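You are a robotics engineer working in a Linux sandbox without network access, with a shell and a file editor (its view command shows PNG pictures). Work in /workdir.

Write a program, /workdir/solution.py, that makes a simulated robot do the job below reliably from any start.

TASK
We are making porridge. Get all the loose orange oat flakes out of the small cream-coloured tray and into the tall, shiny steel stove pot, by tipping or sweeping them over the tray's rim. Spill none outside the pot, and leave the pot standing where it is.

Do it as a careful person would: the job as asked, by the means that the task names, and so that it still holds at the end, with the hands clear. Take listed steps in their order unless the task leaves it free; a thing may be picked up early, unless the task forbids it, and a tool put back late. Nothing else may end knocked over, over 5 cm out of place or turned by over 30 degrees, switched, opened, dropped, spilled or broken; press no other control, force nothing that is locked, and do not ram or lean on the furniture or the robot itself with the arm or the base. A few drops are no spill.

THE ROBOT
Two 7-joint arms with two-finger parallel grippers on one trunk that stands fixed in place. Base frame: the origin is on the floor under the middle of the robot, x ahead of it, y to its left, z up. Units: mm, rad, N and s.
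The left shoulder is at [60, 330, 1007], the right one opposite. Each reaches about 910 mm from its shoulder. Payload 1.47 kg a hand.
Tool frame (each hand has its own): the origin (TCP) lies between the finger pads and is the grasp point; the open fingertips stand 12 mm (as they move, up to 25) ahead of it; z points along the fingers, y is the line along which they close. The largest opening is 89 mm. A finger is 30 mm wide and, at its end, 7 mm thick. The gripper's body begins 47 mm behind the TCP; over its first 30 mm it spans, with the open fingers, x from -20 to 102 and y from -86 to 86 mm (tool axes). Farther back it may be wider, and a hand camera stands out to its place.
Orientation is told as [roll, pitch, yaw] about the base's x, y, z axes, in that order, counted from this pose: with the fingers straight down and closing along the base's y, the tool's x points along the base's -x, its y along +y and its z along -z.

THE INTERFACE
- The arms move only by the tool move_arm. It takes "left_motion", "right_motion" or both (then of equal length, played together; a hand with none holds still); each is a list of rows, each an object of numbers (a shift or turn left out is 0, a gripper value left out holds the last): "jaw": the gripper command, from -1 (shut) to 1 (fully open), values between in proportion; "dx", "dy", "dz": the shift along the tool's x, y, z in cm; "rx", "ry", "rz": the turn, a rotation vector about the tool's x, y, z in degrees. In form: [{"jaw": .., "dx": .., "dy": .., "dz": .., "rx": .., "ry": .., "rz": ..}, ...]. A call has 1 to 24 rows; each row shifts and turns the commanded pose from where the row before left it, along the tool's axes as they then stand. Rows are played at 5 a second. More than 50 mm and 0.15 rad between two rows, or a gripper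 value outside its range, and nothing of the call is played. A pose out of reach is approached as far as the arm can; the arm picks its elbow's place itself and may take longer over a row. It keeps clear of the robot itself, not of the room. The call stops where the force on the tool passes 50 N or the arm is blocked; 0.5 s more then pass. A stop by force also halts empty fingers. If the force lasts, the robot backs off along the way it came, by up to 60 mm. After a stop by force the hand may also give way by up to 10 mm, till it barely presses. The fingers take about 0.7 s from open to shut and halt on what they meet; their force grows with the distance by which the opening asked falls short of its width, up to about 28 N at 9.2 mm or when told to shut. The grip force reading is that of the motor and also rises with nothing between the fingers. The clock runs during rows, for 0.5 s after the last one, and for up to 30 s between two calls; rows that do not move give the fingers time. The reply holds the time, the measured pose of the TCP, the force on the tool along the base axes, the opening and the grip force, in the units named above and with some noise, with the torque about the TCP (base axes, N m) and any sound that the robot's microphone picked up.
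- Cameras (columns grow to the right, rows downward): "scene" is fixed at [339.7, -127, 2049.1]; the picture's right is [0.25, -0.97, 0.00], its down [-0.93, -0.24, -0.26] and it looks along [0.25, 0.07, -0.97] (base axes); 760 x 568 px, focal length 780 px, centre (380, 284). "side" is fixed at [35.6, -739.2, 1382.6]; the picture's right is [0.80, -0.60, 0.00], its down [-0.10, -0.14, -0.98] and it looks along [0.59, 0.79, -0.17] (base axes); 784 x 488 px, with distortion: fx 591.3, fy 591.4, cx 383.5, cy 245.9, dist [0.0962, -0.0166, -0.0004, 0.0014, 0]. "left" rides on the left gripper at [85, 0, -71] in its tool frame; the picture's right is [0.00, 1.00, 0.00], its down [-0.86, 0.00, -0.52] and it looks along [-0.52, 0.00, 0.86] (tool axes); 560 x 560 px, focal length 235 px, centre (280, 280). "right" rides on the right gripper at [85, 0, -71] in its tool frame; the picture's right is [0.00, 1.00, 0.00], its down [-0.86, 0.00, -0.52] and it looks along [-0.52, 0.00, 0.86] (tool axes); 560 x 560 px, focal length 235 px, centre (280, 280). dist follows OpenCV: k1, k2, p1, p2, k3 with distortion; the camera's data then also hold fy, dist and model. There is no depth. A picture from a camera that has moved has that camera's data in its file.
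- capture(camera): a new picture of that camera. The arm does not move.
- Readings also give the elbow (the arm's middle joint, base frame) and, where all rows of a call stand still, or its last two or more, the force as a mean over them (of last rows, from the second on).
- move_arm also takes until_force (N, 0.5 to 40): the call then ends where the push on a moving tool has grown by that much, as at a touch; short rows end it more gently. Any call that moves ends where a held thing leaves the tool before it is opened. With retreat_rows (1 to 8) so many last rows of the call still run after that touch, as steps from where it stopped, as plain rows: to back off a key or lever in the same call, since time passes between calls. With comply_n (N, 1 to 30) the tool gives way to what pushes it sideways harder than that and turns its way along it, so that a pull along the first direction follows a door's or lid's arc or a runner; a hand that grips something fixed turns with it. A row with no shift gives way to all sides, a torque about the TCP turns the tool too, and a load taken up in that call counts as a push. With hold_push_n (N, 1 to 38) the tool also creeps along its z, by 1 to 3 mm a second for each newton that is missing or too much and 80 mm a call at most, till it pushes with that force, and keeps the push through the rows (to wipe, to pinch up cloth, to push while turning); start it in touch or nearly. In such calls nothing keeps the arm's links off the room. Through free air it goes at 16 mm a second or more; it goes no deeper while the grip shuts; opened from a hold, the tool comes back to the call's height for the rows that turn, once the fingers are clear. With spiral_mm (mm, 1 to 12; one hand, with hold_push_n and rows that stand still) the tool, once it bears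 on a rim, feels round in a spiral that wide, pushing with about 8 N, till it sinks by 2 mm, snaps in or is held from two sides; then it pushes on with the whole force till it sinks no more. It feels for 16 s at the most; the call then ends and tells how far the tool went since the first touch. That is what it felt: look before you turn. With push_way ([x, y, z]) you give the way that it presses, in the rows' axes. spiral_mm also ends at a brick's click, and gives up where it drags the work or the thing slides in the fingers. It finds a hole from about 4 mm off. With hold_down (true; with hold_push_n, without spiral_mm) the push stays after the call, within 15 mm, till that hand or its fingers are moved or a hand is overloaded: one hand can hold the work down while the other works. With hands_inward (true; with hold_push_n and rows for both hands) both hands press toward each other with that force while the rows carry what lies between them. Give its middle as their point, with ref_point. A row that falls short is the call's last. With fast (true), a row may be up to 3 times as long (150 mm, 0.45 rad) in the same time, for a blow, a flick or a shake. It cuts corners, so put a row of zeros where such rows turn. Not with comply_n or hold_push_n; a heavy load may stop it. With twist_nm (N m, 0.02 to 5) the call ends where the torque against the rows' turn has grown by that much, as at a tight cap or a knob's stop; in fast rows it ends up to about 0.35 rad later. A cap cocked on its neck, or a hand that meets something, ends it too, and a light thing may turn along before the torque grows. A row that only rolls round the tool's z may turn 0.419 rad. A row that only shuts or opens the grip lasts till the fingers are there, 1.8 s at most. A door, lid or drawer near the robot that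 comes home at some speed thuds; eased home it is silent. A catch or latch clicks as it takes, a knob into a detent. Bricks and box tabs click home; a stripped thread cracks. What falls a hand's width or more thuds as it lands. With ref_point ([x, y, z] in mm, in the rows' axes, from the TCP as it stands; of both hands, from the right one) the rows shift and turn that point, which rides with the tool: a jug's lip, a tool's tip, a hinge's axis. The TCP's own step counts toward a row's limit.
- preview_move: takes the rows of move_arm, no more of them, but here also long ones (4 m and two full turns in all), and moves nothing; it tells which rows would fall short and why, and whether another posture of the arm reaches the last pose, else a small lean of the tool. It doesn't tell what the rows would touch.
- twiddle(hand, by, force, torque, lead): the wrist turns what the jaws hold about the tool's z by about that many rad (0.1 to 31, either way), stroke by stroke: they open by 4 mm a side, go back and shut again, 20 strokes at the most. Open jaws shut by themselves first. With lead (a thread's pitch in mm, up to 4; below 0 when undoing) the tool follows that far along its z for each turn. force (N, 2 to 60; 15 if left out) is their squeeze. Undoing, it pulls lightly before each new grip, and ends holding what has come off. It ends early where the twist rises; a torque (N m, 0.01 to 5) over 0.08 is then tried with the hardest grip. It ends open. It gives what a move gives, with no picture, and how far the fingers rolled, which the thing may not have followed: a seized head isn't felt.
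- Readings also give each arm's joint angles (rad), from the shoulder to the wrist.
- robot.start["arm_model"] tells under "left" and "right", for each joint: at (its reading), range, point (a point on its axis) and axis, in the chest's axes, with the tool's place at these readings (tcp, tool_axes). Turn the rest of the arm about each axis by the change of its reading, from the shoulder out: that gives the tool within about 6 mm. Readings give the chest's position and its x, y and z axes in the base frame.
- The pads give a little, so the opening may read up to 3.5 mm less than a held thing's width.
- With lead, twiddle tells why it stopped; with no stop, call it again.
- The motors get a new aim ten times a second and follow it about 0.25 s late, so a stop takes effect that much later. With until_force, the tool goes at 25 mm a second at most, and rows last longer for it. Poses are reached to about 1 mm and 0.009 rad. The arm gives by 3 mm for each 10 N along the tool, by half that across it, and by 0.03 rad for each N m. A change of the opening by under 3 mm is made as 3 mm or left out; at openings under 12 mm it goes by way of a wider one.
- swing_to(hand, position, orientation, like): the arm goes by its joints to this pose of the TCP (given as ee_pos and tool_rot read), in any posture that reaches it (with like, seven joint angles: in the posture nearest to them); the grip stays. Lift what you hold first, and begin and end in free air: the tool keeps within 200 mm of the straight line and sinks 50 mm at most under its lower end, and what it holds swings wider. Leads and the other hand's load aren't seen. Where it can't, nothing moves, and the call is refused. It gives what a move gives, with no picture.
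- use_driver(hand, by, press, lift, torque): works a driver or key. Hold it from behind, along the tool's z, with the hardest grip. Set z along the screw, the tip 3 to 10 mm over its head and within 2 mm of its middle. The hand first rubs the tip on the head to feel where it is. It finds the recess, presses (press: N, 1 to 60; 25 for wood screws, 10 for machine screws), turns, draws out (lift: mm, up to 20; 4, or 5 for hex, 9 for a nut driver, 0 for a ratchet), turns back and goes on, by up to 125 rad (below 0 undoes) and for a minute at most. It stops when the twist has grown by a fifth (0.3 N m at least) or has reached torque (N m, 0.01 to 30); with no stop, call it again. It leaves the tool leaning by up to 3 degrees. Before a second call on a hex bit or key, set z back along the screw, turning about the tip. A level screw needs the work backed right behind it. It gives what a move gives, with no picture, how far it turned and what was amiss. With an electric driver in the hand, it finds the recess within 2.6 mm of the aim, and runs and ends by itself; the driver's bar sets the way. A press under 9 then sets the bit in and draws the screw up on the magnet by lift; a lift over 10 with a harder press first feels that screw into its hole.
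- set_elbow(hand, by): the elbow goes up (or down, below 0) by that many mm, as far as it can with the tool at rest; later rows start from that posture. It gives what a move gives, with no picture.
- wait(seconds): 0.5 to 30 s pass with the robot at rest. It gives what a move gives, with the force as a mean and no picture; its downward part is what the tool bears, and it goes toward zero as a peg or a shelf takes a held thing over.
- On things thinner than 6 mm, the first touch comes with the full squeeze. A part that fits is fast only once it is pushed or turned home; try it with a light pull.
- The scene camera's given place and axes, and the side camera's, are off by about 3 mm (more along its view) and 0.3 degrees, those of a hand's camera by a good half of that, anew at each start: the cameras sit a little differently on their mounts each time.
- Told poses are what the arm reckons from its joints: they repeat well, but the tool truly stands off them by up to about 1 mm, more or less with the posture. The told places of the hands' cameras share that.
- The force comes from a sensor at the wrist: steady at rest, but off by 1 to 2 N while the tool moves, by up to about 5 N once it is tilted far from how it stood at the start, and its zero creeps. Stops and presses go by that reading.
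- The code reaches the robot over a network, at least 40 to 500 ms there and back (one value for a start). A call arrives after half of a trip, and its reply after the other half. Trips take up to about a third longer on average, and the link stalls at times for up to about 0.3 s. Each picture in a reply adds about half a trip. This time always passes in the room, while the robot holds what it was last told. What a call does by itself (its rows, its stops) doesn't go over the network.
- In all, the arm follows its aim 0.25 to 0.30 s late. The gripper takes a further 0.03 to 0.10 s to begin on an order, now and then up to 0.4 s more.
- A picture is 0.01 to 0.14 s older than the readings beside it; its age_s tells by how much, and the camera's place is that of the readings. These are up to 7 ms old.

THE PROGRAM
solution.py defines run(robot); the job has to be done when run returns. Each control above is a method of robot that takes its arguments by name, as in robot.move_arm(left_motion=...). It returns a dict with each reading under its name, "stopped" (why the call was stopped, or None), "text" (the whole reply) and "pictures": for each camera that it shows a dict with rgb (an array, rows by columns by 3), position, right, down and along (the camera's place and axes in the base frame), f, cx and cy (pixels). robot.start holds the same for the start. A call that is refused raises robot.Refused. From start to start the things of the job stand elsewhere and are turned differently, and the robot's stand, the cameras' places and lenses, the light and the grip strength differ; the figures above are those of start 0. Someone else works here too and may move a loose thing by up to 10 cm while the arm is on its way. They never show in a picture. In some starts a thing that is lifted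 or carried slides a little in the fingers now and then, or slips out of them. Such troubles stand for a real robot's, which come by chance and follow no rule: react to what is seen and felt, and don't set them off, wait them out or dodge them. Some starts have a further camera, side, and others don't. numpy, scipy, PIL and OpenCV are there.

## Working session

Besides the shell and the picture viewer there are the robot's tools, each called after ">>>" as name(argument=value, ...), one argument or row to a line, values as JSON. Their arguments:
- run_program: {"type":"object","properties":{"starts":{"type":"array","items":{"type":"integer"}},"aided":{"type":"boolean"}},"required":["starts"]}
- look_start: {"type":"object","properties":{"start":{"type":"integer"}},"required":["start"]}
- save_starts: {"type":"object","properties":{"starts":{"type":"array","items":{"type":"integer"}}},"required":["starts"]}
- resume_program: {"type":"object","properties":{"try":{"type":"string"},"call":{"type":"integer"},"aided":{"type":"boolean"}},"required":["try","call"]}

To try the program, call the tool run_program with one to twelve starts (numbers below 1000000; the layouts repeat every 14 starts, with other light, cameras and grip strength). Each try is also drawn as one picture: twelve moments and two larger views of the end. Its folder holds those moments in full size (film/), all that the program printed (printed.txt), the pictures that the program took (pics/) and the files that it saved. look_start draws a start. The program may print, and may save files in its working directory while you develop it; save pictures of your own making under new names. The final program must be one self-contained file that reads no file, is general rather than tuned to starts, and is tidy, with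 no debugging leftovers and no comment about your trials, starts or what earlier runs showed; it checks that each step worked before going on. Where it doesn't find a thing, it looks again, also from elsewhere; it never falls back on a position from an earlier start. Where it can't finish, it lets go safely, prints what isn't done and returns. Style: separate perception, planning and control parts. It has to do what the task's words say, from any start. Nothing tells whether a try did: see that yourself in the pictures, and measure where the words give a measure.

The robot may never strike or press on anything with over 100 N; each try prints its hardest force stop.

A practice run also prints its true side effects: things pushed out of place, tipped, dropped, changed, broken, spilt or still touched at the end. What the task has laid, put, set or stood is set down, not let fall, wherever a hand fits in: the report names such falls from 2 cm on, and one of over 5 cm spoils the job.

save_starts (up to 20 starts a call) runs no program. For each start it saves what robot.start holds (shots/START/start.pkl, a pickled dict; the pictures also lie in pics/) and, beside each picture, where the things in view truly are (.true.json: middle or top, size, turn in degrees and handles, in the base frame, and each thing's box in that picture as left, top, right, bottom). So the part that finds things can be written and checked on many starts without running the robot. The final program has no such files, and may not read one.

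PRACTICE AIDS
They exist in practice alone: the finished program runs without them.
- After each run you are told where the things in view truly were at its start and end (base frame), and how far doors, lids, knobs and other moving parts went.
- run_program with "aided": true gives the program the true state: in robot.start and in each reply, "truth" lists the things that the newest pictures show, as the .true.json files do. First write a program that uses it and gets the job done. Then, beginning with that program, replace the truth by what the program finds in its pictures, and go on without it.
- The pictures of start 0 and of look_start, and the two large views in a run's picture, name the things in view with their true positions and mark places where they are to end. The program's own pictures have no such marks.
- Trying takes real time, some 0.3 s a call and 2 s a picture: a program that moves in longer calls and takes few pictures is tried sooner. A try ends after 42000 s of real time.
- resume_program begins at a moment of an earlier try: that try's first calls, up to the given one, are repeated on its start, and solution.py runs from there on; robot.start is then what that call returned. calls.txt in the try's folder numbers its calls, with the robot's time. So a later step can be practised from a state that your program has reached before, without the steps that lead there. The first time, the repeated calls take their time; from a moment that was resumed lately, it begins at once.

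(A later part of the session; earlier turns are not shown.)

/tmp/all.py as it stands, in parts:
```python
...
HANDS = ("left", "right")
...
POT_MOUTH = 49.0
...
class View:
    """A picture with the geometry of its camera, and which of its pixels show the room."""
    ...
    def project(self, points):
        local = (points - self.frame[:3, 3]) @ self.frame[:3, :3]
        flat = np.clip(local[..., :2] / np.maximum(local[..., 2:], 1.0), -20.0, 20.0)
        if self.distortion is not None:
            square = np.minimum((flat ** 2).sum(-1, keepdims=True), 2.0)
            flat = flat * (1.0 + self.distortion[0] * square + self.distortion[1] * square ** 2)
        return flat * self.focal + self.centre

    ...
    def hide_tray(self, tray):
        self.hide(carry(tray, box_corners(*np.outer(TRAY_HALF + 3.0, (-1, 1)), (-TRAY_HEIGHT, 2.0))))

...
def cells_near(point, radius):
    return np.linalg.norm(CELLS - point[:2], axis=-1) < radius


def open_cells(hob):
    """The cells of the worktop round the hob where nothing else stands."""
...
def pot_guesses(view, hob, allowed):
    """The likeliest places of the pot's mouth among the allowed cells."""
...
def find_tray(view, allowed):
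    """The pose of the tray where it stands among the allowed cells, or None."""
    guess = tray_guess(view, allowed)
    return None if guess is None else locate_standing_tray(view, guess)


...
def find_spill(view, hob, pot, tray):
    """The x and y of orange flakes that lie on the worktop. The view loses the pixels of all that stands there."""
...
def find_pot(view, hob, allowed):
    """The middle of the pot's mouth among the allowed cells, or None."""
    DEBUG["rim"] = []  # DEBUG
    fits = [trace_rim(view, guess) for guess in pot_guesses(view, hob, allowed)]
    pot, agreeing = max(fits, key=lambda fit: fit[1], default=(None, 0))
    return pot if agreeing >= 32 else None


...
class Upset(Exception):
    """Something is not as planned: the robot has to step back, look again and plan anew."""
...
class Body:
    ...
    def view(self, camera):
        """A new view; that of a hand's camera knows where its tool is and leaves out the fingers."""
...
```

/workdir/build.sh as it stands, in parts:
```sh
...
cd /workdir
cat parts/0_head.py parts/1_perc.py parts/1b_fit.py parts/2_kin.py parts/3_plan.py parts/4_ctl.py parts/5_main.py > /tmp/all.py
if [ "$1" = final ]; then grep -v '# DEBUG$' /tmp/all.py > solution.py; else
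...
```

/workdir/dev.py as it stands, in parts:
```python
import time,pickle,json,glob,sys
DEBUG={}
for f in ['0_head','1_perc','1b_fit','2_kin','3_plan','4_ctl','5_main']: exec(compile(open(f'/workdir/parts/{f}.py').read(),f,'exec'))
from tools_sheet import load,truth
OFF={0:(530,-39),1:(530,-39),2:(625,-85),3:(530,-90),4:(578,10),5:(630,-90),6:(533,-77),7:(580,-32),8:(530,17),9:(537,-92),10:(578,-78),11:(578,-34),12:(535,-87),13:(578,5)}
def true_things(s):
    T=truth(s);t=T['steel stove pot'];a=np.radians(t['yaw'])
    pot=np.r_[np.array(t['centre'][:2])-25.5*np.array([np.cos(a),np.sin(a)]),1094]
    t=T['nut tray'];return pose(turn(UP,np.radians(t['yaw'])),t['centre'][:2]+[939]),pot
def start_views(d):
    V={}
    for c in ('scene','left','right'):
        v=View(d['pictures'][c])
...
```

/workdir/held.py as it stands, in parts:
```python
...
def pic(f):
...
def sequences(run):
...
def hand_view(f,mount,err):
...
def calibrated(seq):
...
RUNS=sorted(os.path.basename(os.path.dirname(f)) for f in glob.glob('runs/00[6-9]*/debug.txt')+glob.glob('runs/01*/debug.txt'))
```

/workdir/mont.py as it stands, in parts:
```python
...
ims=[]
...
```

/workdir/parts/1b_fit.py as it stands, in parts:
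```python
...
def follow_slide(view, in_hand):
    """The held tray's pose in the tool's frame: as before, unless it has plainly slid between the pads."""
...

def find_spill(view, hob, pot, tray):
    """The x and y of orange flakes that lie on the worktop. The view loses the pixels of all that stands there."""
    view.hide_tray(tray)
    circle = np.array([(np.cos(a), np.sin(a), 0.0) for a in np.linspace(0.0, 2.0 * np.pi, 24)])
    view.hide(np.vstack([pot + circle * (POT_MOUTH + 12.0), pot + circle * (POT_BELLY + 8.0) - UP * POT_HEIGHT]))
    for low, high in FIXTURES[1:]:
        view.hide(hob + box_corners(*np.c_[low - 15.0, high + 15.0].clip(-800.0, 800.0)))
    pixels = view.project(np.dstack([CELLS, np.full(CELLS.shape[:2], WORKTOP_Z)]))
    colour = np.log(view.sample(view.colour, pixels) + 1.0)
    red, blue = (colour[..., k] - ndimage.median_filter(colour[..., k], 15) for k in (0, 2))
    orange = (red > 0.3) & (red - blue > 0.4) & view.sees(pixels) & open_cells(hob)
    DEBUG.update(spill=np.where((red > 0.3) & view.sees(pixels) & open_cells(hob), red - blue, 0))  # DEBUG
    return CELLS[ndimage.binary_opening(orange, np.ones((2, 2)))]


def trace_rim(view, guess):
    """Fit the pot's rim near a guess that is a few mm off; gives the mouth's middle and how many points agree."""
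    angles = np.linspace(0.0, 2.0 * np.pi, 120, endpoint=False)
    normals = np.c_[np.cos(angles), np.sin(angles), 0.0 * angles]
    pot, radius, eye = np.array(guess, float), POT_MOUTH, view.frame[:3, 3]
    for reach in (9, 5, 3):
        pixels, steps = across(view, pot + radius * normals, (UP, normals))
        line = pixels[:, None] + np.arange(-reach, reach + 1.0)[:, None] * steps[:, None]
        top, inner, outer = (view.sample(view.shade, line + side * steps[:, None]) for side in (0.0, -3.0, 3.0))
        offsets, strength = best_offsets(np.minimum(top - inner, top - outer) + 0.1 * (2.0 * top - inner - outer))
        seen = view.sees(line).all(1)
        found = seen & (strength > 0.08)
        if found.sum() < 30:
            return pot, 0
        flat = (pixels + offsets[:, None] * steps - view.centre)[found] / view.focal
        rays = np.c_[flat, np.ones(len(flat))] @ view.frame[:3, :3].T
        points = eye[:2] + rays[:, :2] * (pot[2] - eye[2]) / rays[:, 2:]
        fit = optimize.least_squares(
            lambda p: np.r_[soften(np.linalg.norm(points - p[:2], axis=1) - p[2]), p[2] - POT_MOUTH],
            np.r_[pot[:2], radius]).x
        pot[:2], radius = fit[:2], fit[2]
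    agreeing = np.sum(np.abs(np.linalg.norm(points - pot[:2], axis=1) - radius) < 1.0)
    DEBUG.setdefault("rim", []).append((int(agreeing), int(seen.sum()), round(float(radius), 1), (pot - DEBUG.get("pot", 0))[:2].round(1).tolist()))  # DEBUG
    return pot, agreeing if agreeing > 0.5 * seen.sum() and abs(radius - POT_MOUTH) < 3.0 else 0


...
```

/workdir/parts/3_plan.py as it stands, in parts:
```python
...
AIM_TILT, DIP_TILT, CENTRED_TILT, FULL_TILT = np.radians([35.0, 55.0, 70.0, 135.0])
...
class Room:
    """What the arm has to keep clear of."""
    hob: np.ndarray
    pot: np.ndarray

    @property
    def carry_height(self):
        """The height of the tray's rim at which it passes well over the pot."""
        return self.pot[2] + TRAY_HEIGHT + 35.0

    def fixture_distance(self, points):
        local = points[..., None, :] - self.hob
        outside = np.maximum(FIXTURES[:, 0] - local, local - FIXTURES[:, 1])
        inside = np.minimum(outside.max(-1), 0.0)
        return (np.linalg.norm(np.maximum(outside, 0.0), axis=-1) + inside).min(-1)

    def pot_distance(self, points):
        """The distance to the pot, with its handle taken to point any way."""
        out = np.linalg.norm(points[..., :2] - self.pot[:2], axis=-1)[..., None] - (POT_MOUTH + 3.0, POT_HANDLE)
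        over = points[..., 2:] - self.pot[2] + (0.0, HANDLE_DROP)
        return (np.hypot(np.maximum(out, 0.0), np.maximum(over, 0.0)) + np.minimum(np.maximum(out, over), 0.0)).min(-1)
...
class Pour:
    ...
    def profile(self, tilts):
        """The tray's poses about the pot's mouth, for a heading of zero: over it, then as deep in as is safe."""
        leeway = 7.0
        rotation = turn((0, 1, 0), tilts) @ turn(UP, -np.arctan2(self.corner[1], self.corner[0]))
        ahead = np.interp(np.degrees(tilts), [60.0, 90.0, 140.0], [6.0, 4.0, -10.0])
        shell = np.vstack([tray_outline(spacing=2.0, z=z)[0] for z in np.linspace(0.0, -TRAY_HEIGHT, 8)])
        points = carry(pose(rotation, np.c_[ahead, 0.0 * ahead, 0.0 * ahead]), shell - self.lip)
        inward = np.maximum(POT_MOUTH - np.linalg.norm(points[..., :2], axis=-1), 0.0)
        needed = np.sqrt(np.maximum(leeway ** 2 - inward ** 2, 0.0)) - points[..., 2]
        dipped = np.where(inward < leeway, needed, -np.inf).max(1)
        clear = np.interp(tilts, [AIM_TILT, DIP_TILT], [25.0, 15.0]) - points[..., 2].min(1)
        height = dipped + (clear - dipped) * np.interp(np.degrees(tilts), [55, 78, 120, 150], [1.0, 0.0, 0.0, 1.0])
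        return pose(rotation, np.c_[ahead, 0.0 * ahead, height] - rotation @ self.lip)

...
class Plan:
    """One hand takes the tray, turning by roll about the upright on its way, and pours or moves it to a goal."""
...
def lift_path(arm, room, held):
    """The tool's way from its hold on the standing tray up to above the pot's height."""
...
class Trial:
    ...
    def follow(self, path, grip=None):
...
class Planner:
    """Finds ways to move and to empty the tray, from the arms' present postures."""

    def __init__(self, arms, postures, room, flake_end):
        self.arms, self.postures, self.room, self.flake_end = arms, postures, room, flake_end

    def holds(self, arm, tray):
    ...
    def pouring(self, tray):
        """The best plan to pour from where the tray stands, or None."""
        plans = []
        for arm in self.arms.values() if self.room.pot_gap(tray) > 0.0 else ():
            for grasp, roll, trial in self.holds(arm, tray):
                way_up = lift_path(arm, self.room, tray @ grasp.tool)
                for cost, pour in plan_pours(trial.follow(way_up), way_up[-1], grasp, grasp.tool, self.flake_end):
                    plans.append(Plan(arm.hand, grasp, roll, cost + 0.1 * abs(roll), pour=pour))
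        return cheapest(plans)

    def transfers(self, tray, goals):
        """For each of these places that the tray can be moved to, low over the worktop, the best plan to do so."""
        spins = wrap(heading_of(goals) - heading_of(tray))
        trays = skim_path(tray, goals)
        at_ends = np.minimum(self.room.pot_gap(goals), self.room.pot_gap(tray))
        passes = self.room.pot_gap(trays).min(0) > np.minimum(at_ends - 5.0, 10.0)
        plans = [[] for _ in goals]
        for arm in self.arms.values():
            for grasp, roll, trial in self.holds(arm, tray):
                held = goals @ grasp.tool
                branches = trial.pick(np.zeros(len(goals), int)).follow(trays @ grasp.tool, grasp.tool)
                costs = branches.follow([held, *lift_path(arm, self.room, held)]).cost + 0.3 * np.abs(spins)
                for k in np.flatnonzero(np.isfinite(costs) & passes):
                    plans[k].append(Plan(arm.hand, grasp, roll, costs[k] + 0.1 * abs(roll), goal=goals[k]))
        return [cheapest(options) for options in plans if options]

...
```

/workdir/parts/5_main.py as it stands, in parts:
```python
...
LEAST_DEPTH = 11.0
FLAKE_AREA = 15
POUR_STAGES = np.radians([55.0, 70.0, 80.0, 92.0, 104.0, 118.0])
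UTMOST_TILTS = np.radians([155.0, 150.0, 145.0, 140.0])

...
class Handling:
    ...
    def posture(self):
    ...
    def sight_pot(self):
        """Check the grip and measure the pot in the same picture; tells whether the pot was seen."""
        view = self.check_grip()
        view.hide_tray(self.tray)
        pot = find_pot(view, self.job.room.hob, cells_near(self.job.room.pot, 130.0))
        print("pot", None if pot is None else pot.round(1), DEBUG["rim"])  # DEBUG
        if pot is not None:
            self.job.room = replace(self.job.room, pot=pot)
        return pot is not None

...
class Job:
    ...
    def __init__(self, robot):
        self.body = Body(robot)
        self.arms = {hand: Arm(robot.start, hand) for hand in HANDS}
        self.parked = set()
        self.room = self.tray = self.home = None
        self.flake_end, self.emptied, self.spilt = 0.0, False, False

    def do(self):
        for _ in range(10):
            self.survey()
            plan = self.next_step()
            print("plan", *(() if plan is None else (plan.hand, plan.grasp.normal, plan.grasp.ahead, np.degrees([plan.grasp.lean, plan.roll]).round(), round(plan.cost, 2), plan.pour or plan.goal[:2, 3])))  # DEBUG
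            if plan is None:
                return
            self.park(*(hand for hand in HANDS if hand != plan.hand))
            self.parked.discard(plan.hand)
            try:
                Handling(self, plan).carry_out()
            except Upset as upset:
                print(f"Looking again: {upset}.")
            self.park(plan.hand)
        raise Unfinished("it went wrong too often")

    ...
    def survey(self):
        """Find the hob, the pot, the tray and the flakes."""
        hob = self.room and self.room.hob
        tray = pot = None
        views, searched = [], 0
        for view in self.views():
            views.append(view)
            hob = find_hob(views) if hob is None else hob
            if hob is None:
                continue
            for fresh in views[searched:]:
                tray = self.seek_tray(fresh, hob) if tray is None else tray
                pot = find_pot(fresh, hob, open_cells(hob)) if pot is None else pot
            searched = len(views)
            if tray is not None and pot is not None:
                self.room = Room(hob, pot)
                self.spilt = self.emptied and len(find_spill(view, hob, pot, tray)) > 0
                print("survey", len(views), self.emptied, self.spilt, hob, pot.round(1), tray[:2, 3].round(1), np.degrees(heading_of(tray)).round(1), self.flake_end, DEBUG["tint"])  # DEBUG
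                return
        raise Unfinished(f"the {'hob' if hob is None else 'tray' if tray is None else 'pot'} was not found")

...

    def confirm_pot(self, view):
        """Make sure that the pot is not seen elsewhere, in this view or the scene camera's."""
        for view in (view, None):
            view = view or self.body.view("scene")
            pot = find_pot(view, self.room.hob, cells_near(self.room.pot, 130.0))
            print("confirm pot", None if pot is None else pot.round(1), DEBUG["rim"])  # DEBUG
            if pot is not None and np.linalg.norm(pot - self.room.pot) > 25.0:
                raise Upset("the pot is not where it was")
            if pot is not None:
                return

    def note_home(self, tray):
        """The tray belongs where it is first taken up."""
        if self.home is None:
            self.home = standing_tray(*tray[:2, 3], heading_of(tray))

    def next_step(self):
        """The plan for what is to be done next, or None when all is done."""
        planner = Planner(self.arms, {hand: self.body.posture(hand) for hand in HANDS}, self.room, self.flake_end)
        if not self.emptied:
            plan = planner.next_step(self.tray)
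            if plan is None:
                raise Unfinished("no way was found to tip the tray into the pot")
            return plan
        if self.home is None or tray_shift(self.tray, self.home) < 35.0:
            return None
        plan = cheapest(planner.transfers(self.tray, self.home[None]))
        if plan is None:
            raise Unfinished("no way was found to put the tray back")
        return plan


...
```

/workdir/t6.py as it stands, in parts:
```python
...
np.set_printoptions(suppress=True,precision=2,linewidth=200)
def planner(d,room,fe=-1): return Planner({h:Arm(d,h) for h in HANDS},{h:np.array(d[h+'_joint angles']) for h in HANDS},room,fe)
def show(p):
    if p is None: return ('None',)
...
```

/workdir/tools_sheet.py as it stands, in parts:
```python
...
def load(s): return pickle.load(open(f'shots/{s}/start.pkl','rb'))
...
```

View /workdir/v.png

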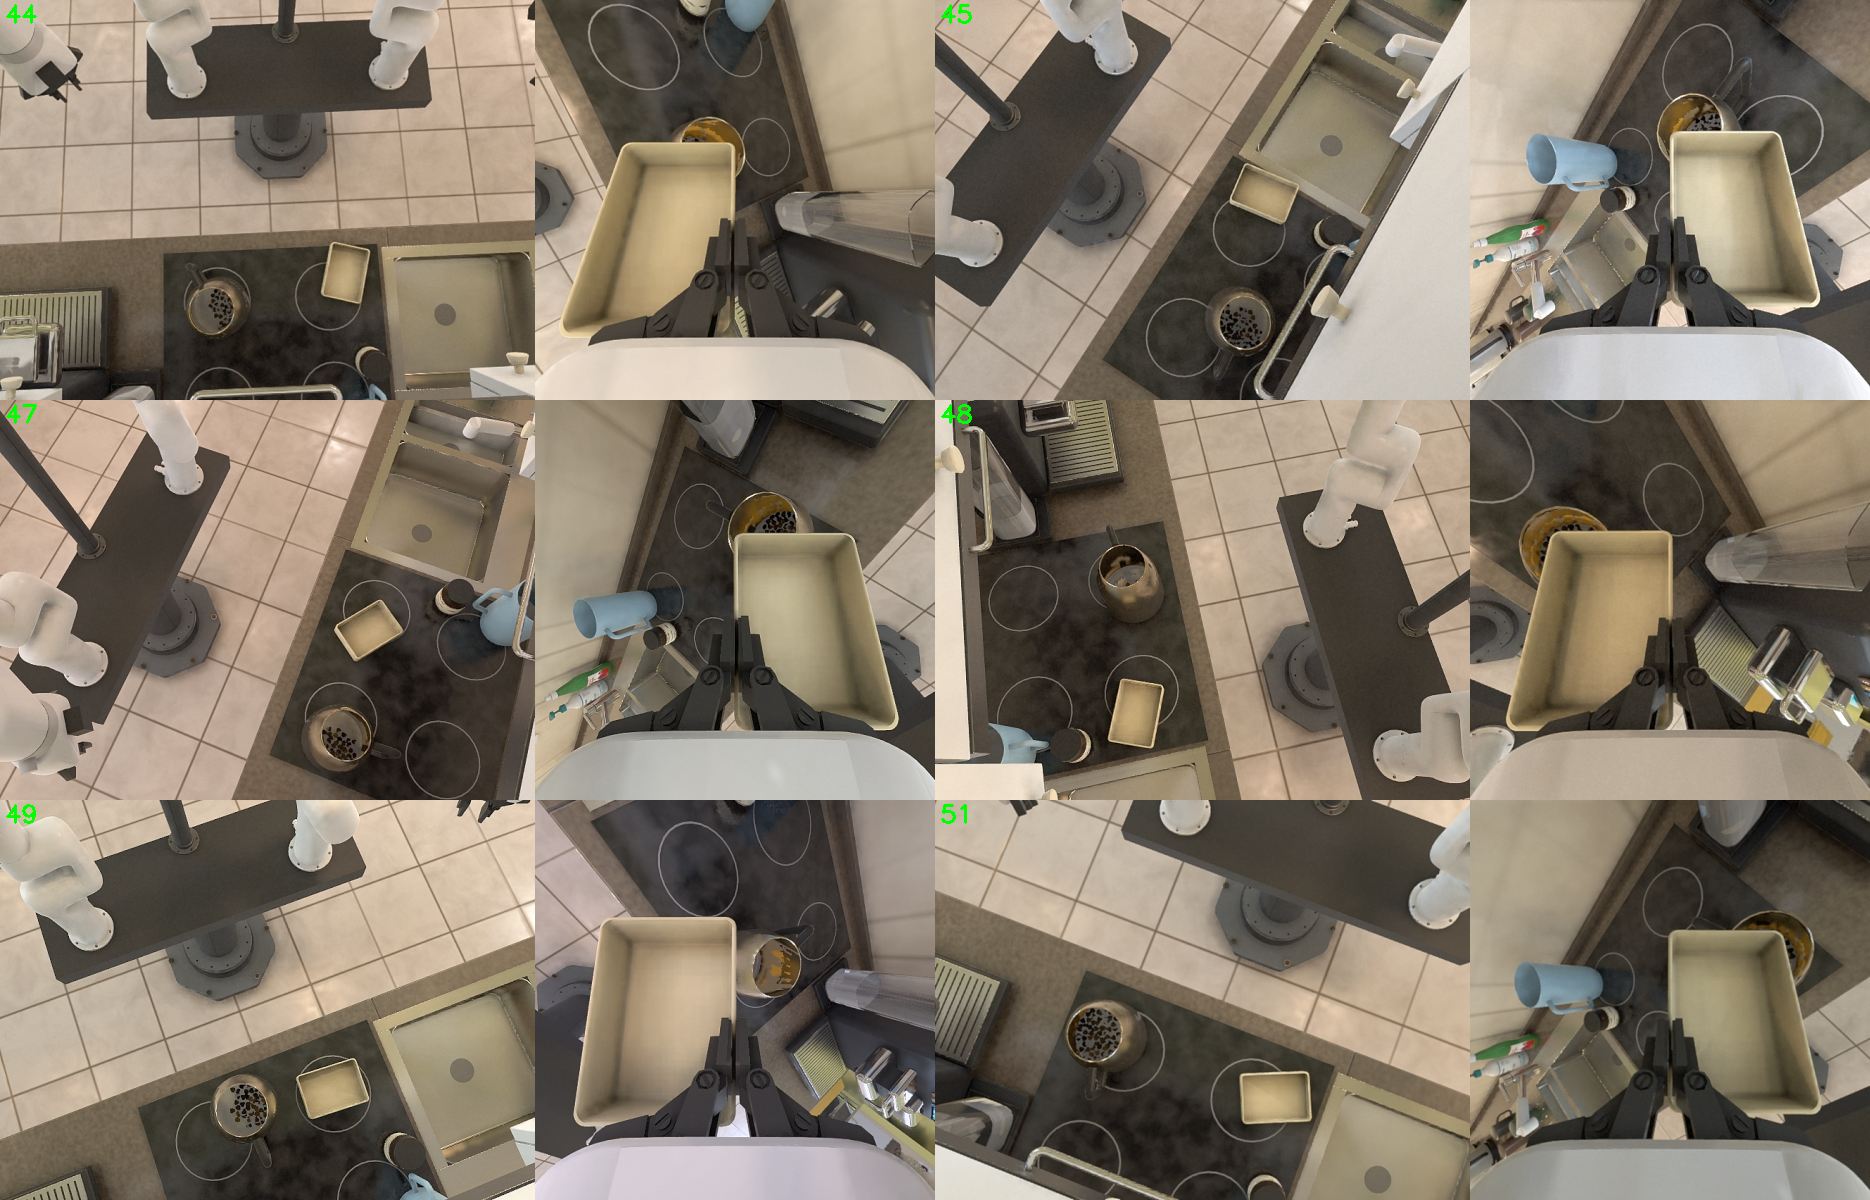

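```bash
cd /workdir && cat > t19.py <<'EOF'
from held import *
d='runs/'+sys.argv[1];s=int(d.split('start')[1]);hob=np.r_[OFF[s%14],904.]
f=sorted(glob.glob(d+'/pics/*scene.png'))[-1]
p=json.load(open(f[:-3]+'json' if os.path.exists(f[:-3]+'json') else d+'/pics/000_scene.json'));p['rgb']=np.array(Image.open(f).convert('RGB'))
v=View(p);tray=find_tray(v,open_cells(hob));pot=find_pot(v,hob,open_cells(hob))
hs=[g for g in sorted(glob.glob(d+'/pics/*.png')) if ('left' in g or 'right' in g) and '/000' not in g]
k=int(np.argmax([json.load(open(g[:-3]+'json'))['along'][2] for g in hs]))
ims=[]
for g in hs[k+1:]:
    w=View(pic(g));c=find_spill(w,hob,pot,tray)
    if len(c):
        im=cv2.imread(g);print(g,c.mean(0))
        for px in w.project(np.c_[c,np.full(len(c),904.)])[::3]: cv2.circle(im,tuple(int(x) for x in px),14,(0,255,0),1)
        ims.append(cv2.resize(im,None,fx=1.5,fy=1.5))
cv2.imwrite('v.png',np.hstack(ims))
EOF
python3 t19.py 009_start49
```

```text
runs/009_start49/pics/083_left.png [611. 177.]
```

View /workdir/v.png

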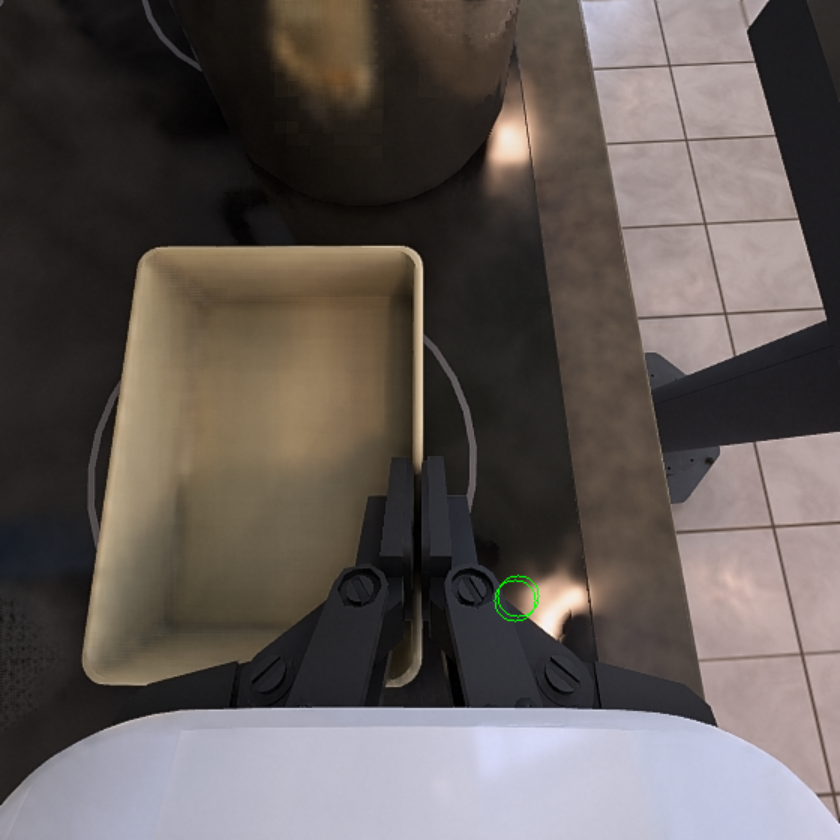

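```bash
cd /workdir && grep -h '^pot' runs/00[6-9]*/debug.txt | python3 -c "
import sys,re
for l in sys.stdin:
    c=re.findall(r'\((\d+), (\d+), ([\d.]+), \[([-\d.]+), ([-\d.]+)\]',l)
    g=[x for x in c if int(x[0])>=28 and int(x[0])>0.4*int(x[1])]
    if len(g)!=1 or int(g[0][0])<42: print(l.strip()[:200])
"; grep -h '^pot' runs/00[6-9]*/debug.txt | wc -l; python3 mont.py 009_start48 40 62 c
```

```text
pot [ 774.3 -222.4 1094. ] [(48, 51, 49.5, [774.3, -222.4]), (36, 67, 42.9, [862.1, -196.6])]
pot None []
pot None []
pot [ 708.9 -203.  1094. ] [(61, 63, 48.6, [708.9, -203.0]), (38, 49, 48.9, [702.8, -219.5])]
pot [ 654.2 -226.  1094. ] [(40, 43, 49.6, [654.2, -226.0])]
pot [ 654.1 -225.7 1094. ] [(32, 49, 49.9, [654.1, -225.7])]
pot [ 716.8 -133.8 1094. ] [(40, 40, 48.6, [716.8, -133.8]), (23, 120, 48.5, [735.4, -228.3])]
pot [ 716.5 -133.4 1094. ] [(41, 42, 49.2, [716.5, -133.4]), (22, 120, 50.2, [741.3, -216.0])]
pot [ 636.4 -179.  1094. ] [(57, 61, 49.1, [636.4, -179.0]), (40, 45, 47.9, [636.3, -195.4])]
pot [ 665.8  -87.4 1094. ] [(34, 45, 50.0, [665.8, -87.4])]
pot None []
pot [ 654.4 -225.  1094. ] [(39, 46, 49.5, [654.4, -225.0]), (24, 106, 47.4, [727.7, -264.1])]
pot [ 655.5 -225.2 1094. ] [(34, 49, 49.1, [655.5, -225.2])]
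pot [ 654.8 -224.5 1094. ] [(34, 49, 49.9, [654.8, -224.5])]
106
8
```

View /workdir/v.png

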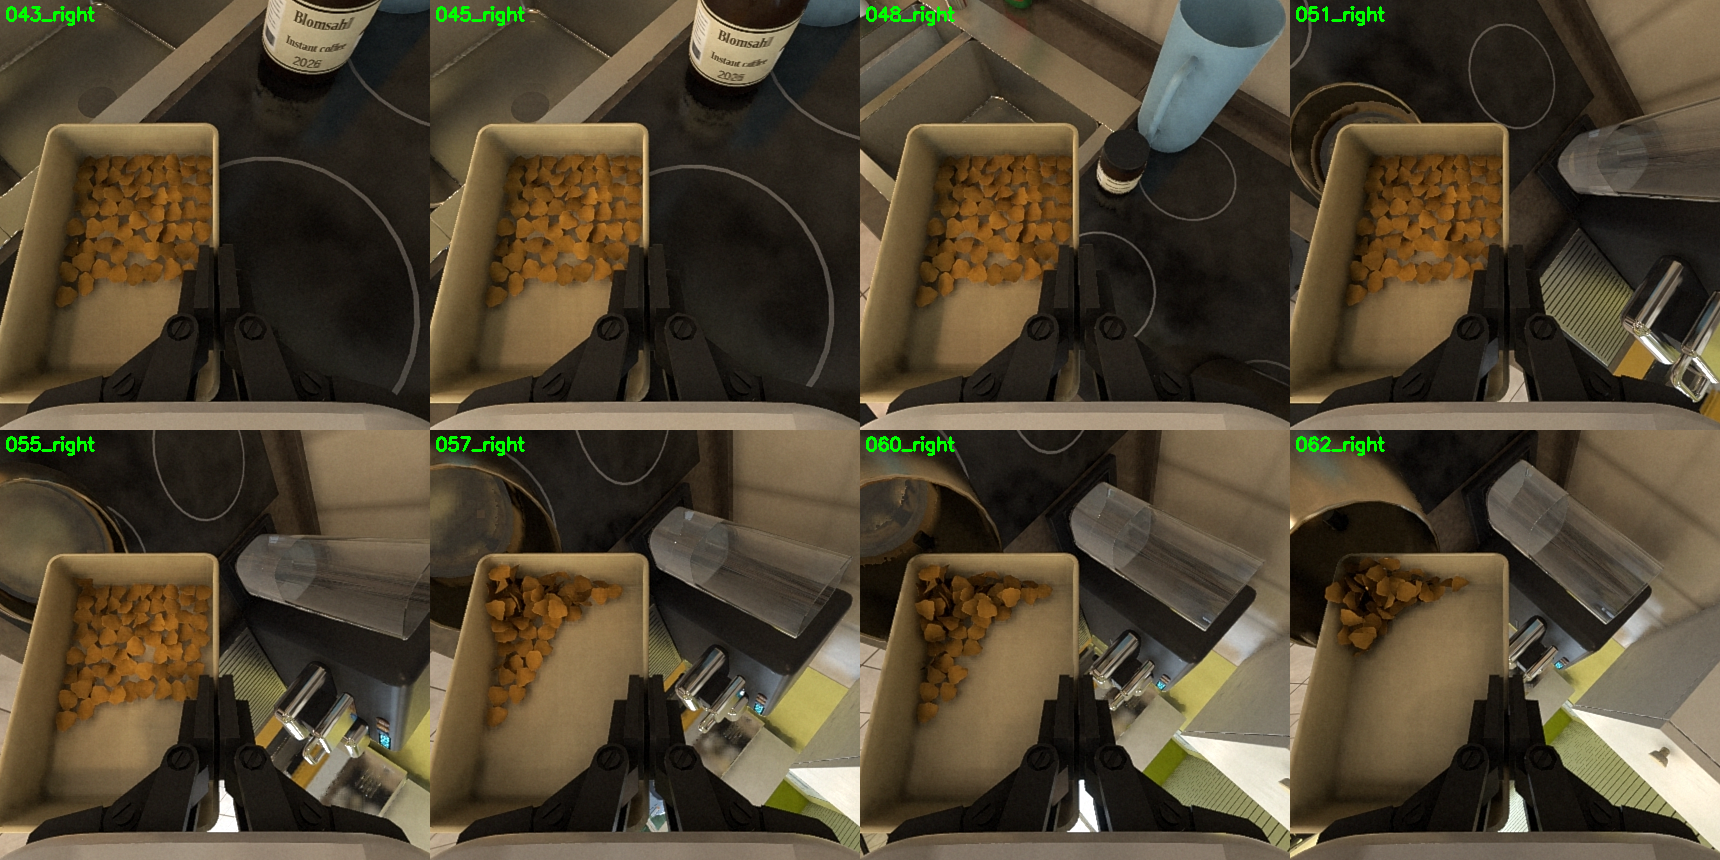

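```bash
cd /workdir && cat > ed.py <<'EOF'
class E:
    def __init__(s,p): s.p=p;s.s=open(p).read()
    def rep(s,a,b,n=1):
        assert s.s.count(a)==n,(a,s.s.count(a))
        s.s=s.s.replace(a,b);open(s.p,'w').write(s.s)
    def span(s,a,b,new):
        i=s.s.index(a);j=s.s.index(b,i) if b else len(s.s)
        s.rep(s.s[i:j],new)
EOF
python3 - <<'EOF'
from ed import E
e=E('parts/1b_fit.py')
e.span('    return pot, agreeing if agreeing > 0.5',None,'''    plausible = agreeing >= max(32, 0.5 * seen.sum()) and abs(radius - POT_MOUTH) < 3.0
    return pot, agreeing if plausible else 0


def find_pot(view, hob, allowed):
    """The middle of the pot's mouth among the allowed cells, or None."""
    fits = [trace_rim(view, guess) for guess in pot_guesses(view, hob, allowed)]
    pot, agreeing = max(fits, key=lambda fit: fit[1], default=(None, 0))
    return pot if agreeing else None


def follow_pot(view, hob, expected):
    """The middle of the pot's mouth: where it is expected if a rim is seen there, else nearby; or None."""
    DEBUG["rim"] = []  # DEBUG
    pot, agreeing = trace_rim(view, expected)
    if agreeing and np.linalg.norm(pot - expected) < 9.0:
        return pot
    return find_pot(view, hob, cells_near(expected, 130.0))


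''')
e.rep('''def find_spill(view, hob, pot, tray):
    """The x and y of orange flakes that lie on the worktop. The view loses the pixels of all that stands there."""''','''def find_spill(view, hob, pot, tray):
    """The cells of the worktop that orange flakes lie on. The view loses the pixels of all that stands there."""''')
e=E('parts/5_main.py')
e.rep("pot = find_pot(view, self.job.room.hob, cells_near(self.job.room.pot, 130.0))","pot = follow_pot(view, self.job.room.hob, self.job.room.pot)")
e.span('    def confirm_pot','    def note_home','''    def confirm_pot(self, view):
        """Make sure that the pot is not seen elsewhere, in this view or else in the scene camera's."""
        pot = follow_pot(view, self.room.hob, self.room.pot)
        if pot is None:
            pot = follow_pot(self.body.view("scene"), self.room.hob, self.room.pot)
        print("confirm pot", None if pot is None else pot.round(1), DEBUG["rim"])  # DEBUG
        if pot is not None and np.linalg.norm(pot - self.room.pot) > 25.0:
            raise Upset("the pot is not where it was")

''')
e.rep("len(find_spill(view, hob, pot, tray)) > 0","len(find_spill(view, hob, pot, tray)) >= SPILL_CELLS")
e.rep("FLAKE_AREA = 15\n","FLAKE_AREA = 15\nSPILL_CELLS = 10\n")
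e.rep('''                print(f"Looking again: {upset}.")
''','''                self.setbacks.append((plan.hand, plan.grasp.site))
                print(f"Looking again: {upset}.")
''')
e.rep('''        self.parked = set()
''','''        self.parked, self.setbacks = set(), []
''')
e.rep('''        planner = Planner(self.arms, {hand: self.body.posture(hand) for hand in HANDS}, self.room, self.flake_end)
''','''        postures = {hand: self.body.posture(hand) for hand in HANDS}
        planner = Planner(self.arms, postures, self.room, self.flake_end, self.setbacks)
''')
e=E('parts/3_plan.py')
e.rep('''    @property
    def tool(self):
        """The tool's pose in the tray's frame."""''','''    @property
    def site(self):
        """Which wall it takes, and from which end."""
        return (*self.normal, *self.ahead)

    @property
    def tool(self):
        """The tool's pose in the tray's frame."""''')
e.rep('''    def __init__(self, arms, postures, room, flake_end):
        self.arms, self.postures, self.room, self.flake_end = arms, postures, room, flake_end
''','''    def __init__(self, arms, postures, room, flake_end, setbacks):
        self.arms, self.postures, self.room = arms, postures, room
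        self.flake_end, self.setbacks = flake_end, setbacks

    def reluctance(self, arm, grasp, roll):
        """The cost of a long roll of the wrist, and of a hold with which something has gone wrong."""
        return 0.1 * abs(roll) + 0.8 * self.setbacks.count((arm.hand, grasp.site))
''')
e.rep("Plan(arm.hand, grasp, roll, cost + 0.1 * abs(roll), pour=pour)","Plan(arm.hand, grasp, roll, cost + self.reluctance(arm, grasp, roll), pour=pour)")
e.rep('''                costs = branches.follow([held, *lift_path(arm, self.room, held)]).cost + 0.3 * np.abs(spins)
''','''                branches.follow([held, *lift_path(arm, self.room, held)])
                costs = branches.cost + 0.3 * np.abs(spins) + self.reluctance(arm, grasp, roll)
''')
e.rep("costs[k] + 0.1 * abs(roll), goal=goals[k]","costs[k], goal=goals[k]")
e.rep("[AIM_TILT, DIP_TILT], [25.0, 15.0]","[AIM_TILT, DIP_TILT], [35.0, 15.0]")
e=E('t6.py');e.rep("room,fe)\n","room,fe,[])\n")
EOF
cat > t20.py <<'EOF'
from held import *
rng=np.random.default_rng(0);E=[]
for run in RUNS:
    if run[:3]=='006' or 'start29' in run: continue
    try: S=sequences(run)
    except Exception as e: continue
    s=int(run.split('start')[1]);hob=np.r_[OFF[s%14],904.]
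    P=[re.findall(r'\[([^\]]*)\]',l)[0] for l in open(f'runs/{run}/debug.txt') if l.startswith('pot [')]
    pot=np.median([np.array(p.split(),float) for p in P],0)
    for seq in S:
        ih,err=calibrated(seq)
        for f,t in seq['files'][1:]:
            v=hand_view(f,seq['mount'],err);ih=follow_slide(v,ih);tilt=np.degrees(np.arccos((v.tool@ih)[2,2].clip(-1,1)))
            if 28<tilt<86 and t<100:
                v.hide_tray(v.tool@ih)
                for k in range(3):
                    a=rng.uniform(0,6.3);d=rng.uniform(0,10)
                    r=follow_pot(v,hob,pot+d*np.array([np.cos(a),np.sin(a),0]))
                    E.append((np.nan if r is None else np.linalg.norm(r-pot)))
                    if not E[-1]<2.5: print(run,f[-13:],round(tilt),round(d),E[-1],DEBUG['rim'])
print(len(E),np.nanpercentile(E,[50,90,100]))
EOF
python3 t6.py | head -26 & python3 t20.py > /tmp/o.txt; wait; cut -c1-200 /tmp/o.txt
```

```text
0 2.1 right [0. 1.] [1. 0.] 40 roll -100 cost 2.09 corner [ 1. -1.] opp [-96.   0.]
1 3.0 right [ 0. -1.] [-1.  0.] 55 roll -183 cost 0.54 corner [-1.  1.] opp [-84.   0.]
2 1.4 right [ 0. -1.] [1. 0.] 40 roll -195 cost 2.11 corner [1. 1.] opp [132.   0.]
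3 2.5 right [ 0. -1.] [1. 0.] 55 roll -172 cost 1.86 corner [1. 1.] opp [108.   0.]
4 12.1 left [1. 0.] [0. 1.] 25 roll 219 cost 3.89 goal [668. 230.] -137
      then right [0. 1.] [-1.  0.] 55 roll -137 cost 0.56 corner [-1. -1.] opp [120.   0.]
      direct left [ 0. -1.] [1. 0.] 55 roll 129 cost 5.64 corner [ 1. -1.] adj [-120.    0.]
5 1.4 right [0. 1.] [1. 0.] 48 roll -128 cost 1.99 corner [ 1. -1.] opp [-96.   0.]
6 17.5 right [ 0. -1.] [-1.  0.] 25 roll -111 cost 3.11 goal [623. 143.] -140
      then right [0. 1.] [-1.  0.] 48 roll -140 cost 0.27 corner [-1. -1.] opp [84.  0.]
      direct right [1. 0.] [0. 1.] 48 roll -201 cost 4.26 corner [-1.  1.] opp [96.  0.]
7 1.3 left [0. 1.] [-1.  0.] 40 roll 87 cost 1.32 corner [-1. -1.] opp [96.  0.]
8 12.1 left [-1.  0.] [0. 1.] 25 roll 205 cost 3.92 goal [620. 237.] -135
      then right [0. 1.] [-1.  0.] 48 roll -135 cost 0.69 corner [-1. -1.] opp [144.   0.]
      direct left [ 0. -1.] [1. 0.] 55 roll 115 cost 5.54 corner [ 1. -1.] adj [-120.    0.]
9 2.2 right [ 0. -1.] [-1.  0.] 40 roll -67 cost 2.57 corner [-1.  1.] opp [-84.   0.]
10 1.2 right [0. 1.] [1. 0.] 55 roll -158 cost 1.77 corner [ 1. -1.] opp [-72.   0.]
11 5.9 left [1. 0.] [ 0. -1.] 48 roll 162 cost 4.89 goal [668. 146.] 38
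      then right [0. 1.] [1. 0.] 55 roll -142 cost 1.93 corner [ 1. -1.] opp [-72.   0.]
      direct left [0. 1.] [-1.  0.] 55 roll 72 cost 7.76 corner [-1.  1.] adj [-144.    0.]
12 2.1 right [ 0. -1.] [1. 0.] 48 roll -162 cost 1.68 corner [1. 1.] opp [96.  0.]
13 2.0 right [ 0. -1.] [-1.  0.] 48 roll -108 cost 0.8 corner [-1.  1.] opp [-84.   0.]
[[ 35.    6.    0.   65.5]
 [ 45.    6.    0.   52. ]
 [ 55.    6.    0.   37.7]
 [ 65.    5.7   0.   18.7]
007_start23 029_right.png 69 2 nan [(20, 94, 48.9, [738.9, -320.8])]
007_start23 029_right.png 69 7 nan [(20, 94, 48.9, [738.9, -320.8])]
007_start23 029_right.png 69 2 nan [(20, 94, 48.9, [738.9, -320.8])]
007_start23 032_right.png 80 9 nan [(30, 114, 48.0, [734.7, -287.0]), (22, 120, 46.7, [739.1, -295.6])]
007_start23 032_right.png 80 6 nan [(30, 114, 48.0, [734.7, -287.0]), (22, 120, 46.7, [739.1, -295.6])]
007_start23 032_right.png 80 5 nan [(30, 114, 48.0, [734.7, -287.0]), (22, 120, 46.7, [739.1, -295.6])]
007_start28 030_right.png 70 4 nan [(31, 50, 49.6, [654.1, -226.1]), (30, 49, 49.8, [653.9, -225.9])]
007_start28 030_right.png 70 10 nan [(30, 49, 49.8, [653.9, -225.9])]
007_start28 030_right.png 70 8 nan [(30, 49, 49.8, [653.9, -225.9])]
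276 [0.74778068 1.39512667 2.00944902]
```

>>> save_starts(
  starts=[200,201,202,203,204,205,206,207,208,209,210,211,212,213,214,215,216,217,218,219],
)

```text
shots/200: start.pkl, pics/000_scene.true.json, pics/000_right.true.json, pics/000_left.true.json, pics/000_side.true.json
shots/201: start.pkl, pics/000_scene.true.json, pics/000_right.true.json, pics/000_left.true.json, pics/000_side.true.json
shots/202: start.pkl, pics/000_scene.true.json, pics/000_right.true.json, pics/000_left.true.json, pics/000_side.true.json
shots/203: start.pkl, pics/000_scene.true.json, pics/000_right.true.json, pics/000_left.true.json, pics/000_side.true.json
shots/204: start.pkl, pics/000_scene.true.json, pics/000_right.true.json, pics/000_left.true.json, pics/000_side.true.json
shots/205: start.pkl, pics/000_scene.true.json, pics/000_right.true.json, pics/000_left.true.json, pics/000_side.true.json
shots/206: start.pkl, pics/000_scene.true.json, pics/000_right.true.json, pics/000_left.true.json, pics/000_side.true.json
shots/207: start.pkl, pics/000_scene.true.json, pics/000_right.true.json, pics/000_left.true.json, pics/000_side.true.json
shots/208: start.pkl, pics/000_scene.true.json, pics/000_right.true.json, pics/000_left.true.json, pics/000_side.true.json
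shots/209: start.pkl, pics/000_scene.true.json, pics/000_right.true.json, pics/000_left.true.json, pics/000_side.true.json
shots/210: start.pkl, pics/000_scene.true.json, pics/000_right.true.json, pics/000_left.true.json, pics/000_side.true.json
shots/211: start.pkl, pics/000_scene.true.json, pics/000_right.true.json, pics/000_left.true.json, pics/000_side.true.json
shots/212: start.pkl, pics/000_scene.true.json, pics/000_right.true.json, pics/000_left.true.json, pics/000_side.true.json
shots/213: start.pkl, pics/000_scene.true.json, pics/000_right.true.json, pics/000_left.true.json, pics/000_side.true.json
shots/214: start.pkl, pics/000_scene.true.json, pics/000_right.true.json, pics/000_left.true.json, pics/000_side.true.json
shots/215: start.pkl, pics/000_scene.true.json, pics/000_right.true.json, pics/000_left.true.json, pics/000_side.true.json
shots/216: start.pkl, pics/000_scene.true.json, pics/000_right.true.json, pics/000_left.true.json, pics/000_side.true.json
shots/217: start.pkl, pics/000_scene.true.json, pics/000_right.true.json, pics/000_left.true.json, pics/000_side.true.json
shots/218: start.pkl, pics/000_scene.true.json, pics/000_right.true.json, pics/000_left.true.json, pics/000_side.true.json
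shots/219: start.pkl, pics/000_scene.true.json, pics/000_right.true.json, pics/000_left.true.json, pics/000_side.true.json
```

>>> save_starts(
  starts=[220,221,222,223,224,225,226,227,228,229,230,231,232,233,234,235,236,237,238,239],
)

```text
shots/220: start.pkl, pics/000_scene.true.json, pics/000_right.true.json, pics/000_left.true.json, pics/000_side.true.json
shots/221: start.pkl, pics/000_scene.true.json, pics/000_right.true.json, pics/000_left.true.json, pics/000_side.true.json
shots/222: start.pkl, pics/000_scene.true.json, pics/000_right.true.json, pics/000_left.true.json, pics/000_side.true.json
shots/223: start.pkl, pics/000_scene.true.json, pics/000_right.true.json, pics/000_left.true.json, pics/000_side.true.json
shots/224: start.pkl, pics/000_scene.true.json, pics/000_right.true.json, pics/000_left.true.json, pics/000_side.true.json
shots/225: start.pkl, pics/000_scene.true.json, pics/000_right.true.json, pics/000_left.true.json, pics/000_side.true.json
shots/226: start.pkl, pics/000_scene.true.json, pics/000_right.true.json, pics/000_left.true.json, pics/000_side.true.json
shots/227: start.pkl, pics/000_scene.true.json, pics/000_right.true.json, pics/000_left.true.json, pics/000_side.true.json
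shots/228: start.pkl, pics/000_scene.true.json, pics/000_right.true.json, pics/000_left.true.json, pics/000_side.true.json
shots/229: start.pkl, pics/000_scene.true.json, pics/000_right.true.json, pics/000_left.true.json, pics/000_side.true.json
shots/230: start.pkl, pics/000_scene.true.json, pics/000_right.true.json, pics/000_left.true.json, pics/000_side.true.json
shots/231: start.pkl, pics/000_scene.true.json, pics/000_right.true.json, pics/000_left.true.json, pics/000_side.true.json
shots/232: start.pkl, pics/000_scene.true.json, pics/000_right.true.json, pics/000_left.true.json, pics/000_side.true.json
shots/233: start.pkl, pics/000_scene.true.json, pics/000_right.true.json, pics/000_left.true.json, pics/000_side.true.json
shots/234: start.pkl, pics/000_scene.true.json, pics/000_right.true.json, pics/000_left.true.json, pics/000_side.true.json
shots/235: start.pkl, pics/000_scene.true.json, pics/000_right.true.json, pics/000_left.true.json, pics/000_side.true.json
shots/236: start.pkl, pics/000_scene.true.json, pics/000_right.true.json, pics/000_left.true.json, pics/000_side.true.json
shots/237: start.pkl, pics/000_scene.true.json, pics/000_right.true.json, pics/000_left.true.json, pics/000_side.true.json
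shots/238: start.pkl, pics/000_scene.true.json, pics/000_right.true.json, pics/000_left.true.json, pics/000_side.true.json
shots/239: start.pkl, pics/000_scene.true.json, pics/000_right.true.json, pics/000_left.true.json, pics/000_side.true.json
```

>>> save_starts(
  starts=[240,241,242,243,244,245,246,247,248,249,250,251,252,253,254,255,256,257,258,259],
)

```text
shots/240: start.pkl, pics/000_scene.true.json, pics/000_right.true.json, pics/000_left.true.json, pics/000_side.true.json
shots/241: start.pkl, pics/000_scene.true.json, pics/000_right.true.json, pics/000_left.true.json, pics/000_side.true.json
shots/242: start.pkl, pics/000_scene.true.json, pics/000_right.true.json, pics/000_left.true.json, pics/000_side.true.json
shots/243: start.pkl, pics/000_scene.true.json, pics/000_right.true.json, pics/000_left.true.json, pics/000_side.true.json
shots/244: start.pkl, pics/000_scene.true.json, pics/000_right.true.json, pics/000_left.true.json, pics/000_side.true.json
shots/245: start.pkl, pics/000_scene.true.json, pics/000_right.true.json, pics/000_left.true.json, pics/000_side.true.json
shots/246: start.pkl, pics/000_scene.true.json, pics/000_right.true.json, pics/000_left.true.json, pics/000_side.true.json
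shots/247: start.pkl, pics/000_scene.true.json, pics/000_right.true.json, pics/000_left.true.json, pics/000_side.true.json
shots/248: start.pkl, pics/000_scene.true.json, pics/000_right.true.json, pics/000_left.true.json, pics/000_side.true.json
shots/249: start.pkl, pics/000_scene.true.json, pics/000_right.true.json, pics/000_left.true.json, pics/000_side.true.json
shots/250: start.pkl, pics/000_scene.true.json, pics/000_right.true.json, pics/000_left.true.json, pics/000_side.true.json
shots/251: start.pkl, pics/000_scene.true.json, pics/000_right.true.json, pics/000_left.true.json, pics/000_side.true.json
shots/252: start.pkl, pics/000_scene.true.json, pics/000_right.true.json, pics/000_left.true.json, pics/000_side.true.json
shots/253: start.pkl, pics/000_scene.true.json, pics/000_right.true.json, pics/000_left.true.json, pics/000_side.true.json
shots/254: start.pkl, pics/000_scene.true.json, pics/000_right.true.json, pics/000_left.true.json, pics/000_side.true.json
shots/255: start.pkl, pics/000_scene.true.json, pics/000_right.true.json, pics/000_left.true.json, pics/000_side.true.json
shots/256: start.pkl, pics/000_scene.true.json, pics/000_right.true.json, pics/000_left.true.json, pics/000_side.true.json
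shots/257: start.pkl, pics/000_scene.true.json, pics/000_right.true.json, pics/000_left.true.json, pics/000_side.true.json
shots/258: start.pkl, pics/000_scene.true.json, pics/000_right.true.json, pics/000_left.true.json, pics/000_side.true.json
shots/259: start.pkl, pics/000_scene.true.json, pics/000_right.true.json, pics/000_left.true.json, pics/000_side.true.json
```

```bash
cd /workdir && cat t14.py
```

```text
from dev import *
np.set_printoptions(suppress=True,precision=1,linewidth=200)
for s in map(int,sys.argv[1:]):
    d=load(s);tray,pot=true_things(s);out=f'{s}';DEBUG['pot']=pot
    for c,v in start_views(d).items():
        if c!='scene' and s>9: continue
        hob=find_hob(v);out+=f'\n  {c} hob {None if hob is None else hob[:2]-OFF[s%14]} {DEBUG["hob"]:.2f}/{DEBUG["hob2"]:.2f}'
        hob=np.r_[OFF[s%14],904.];al=open_cells(hob)
        v.hide_tray(tray)
        p=find_pot(v,hob,al);out+=f' pot {None if p is None else (p-pot)[:2]} {DEBUG["rim"]}'
    print(out.replace('\n','',s>9),flush=True)
```

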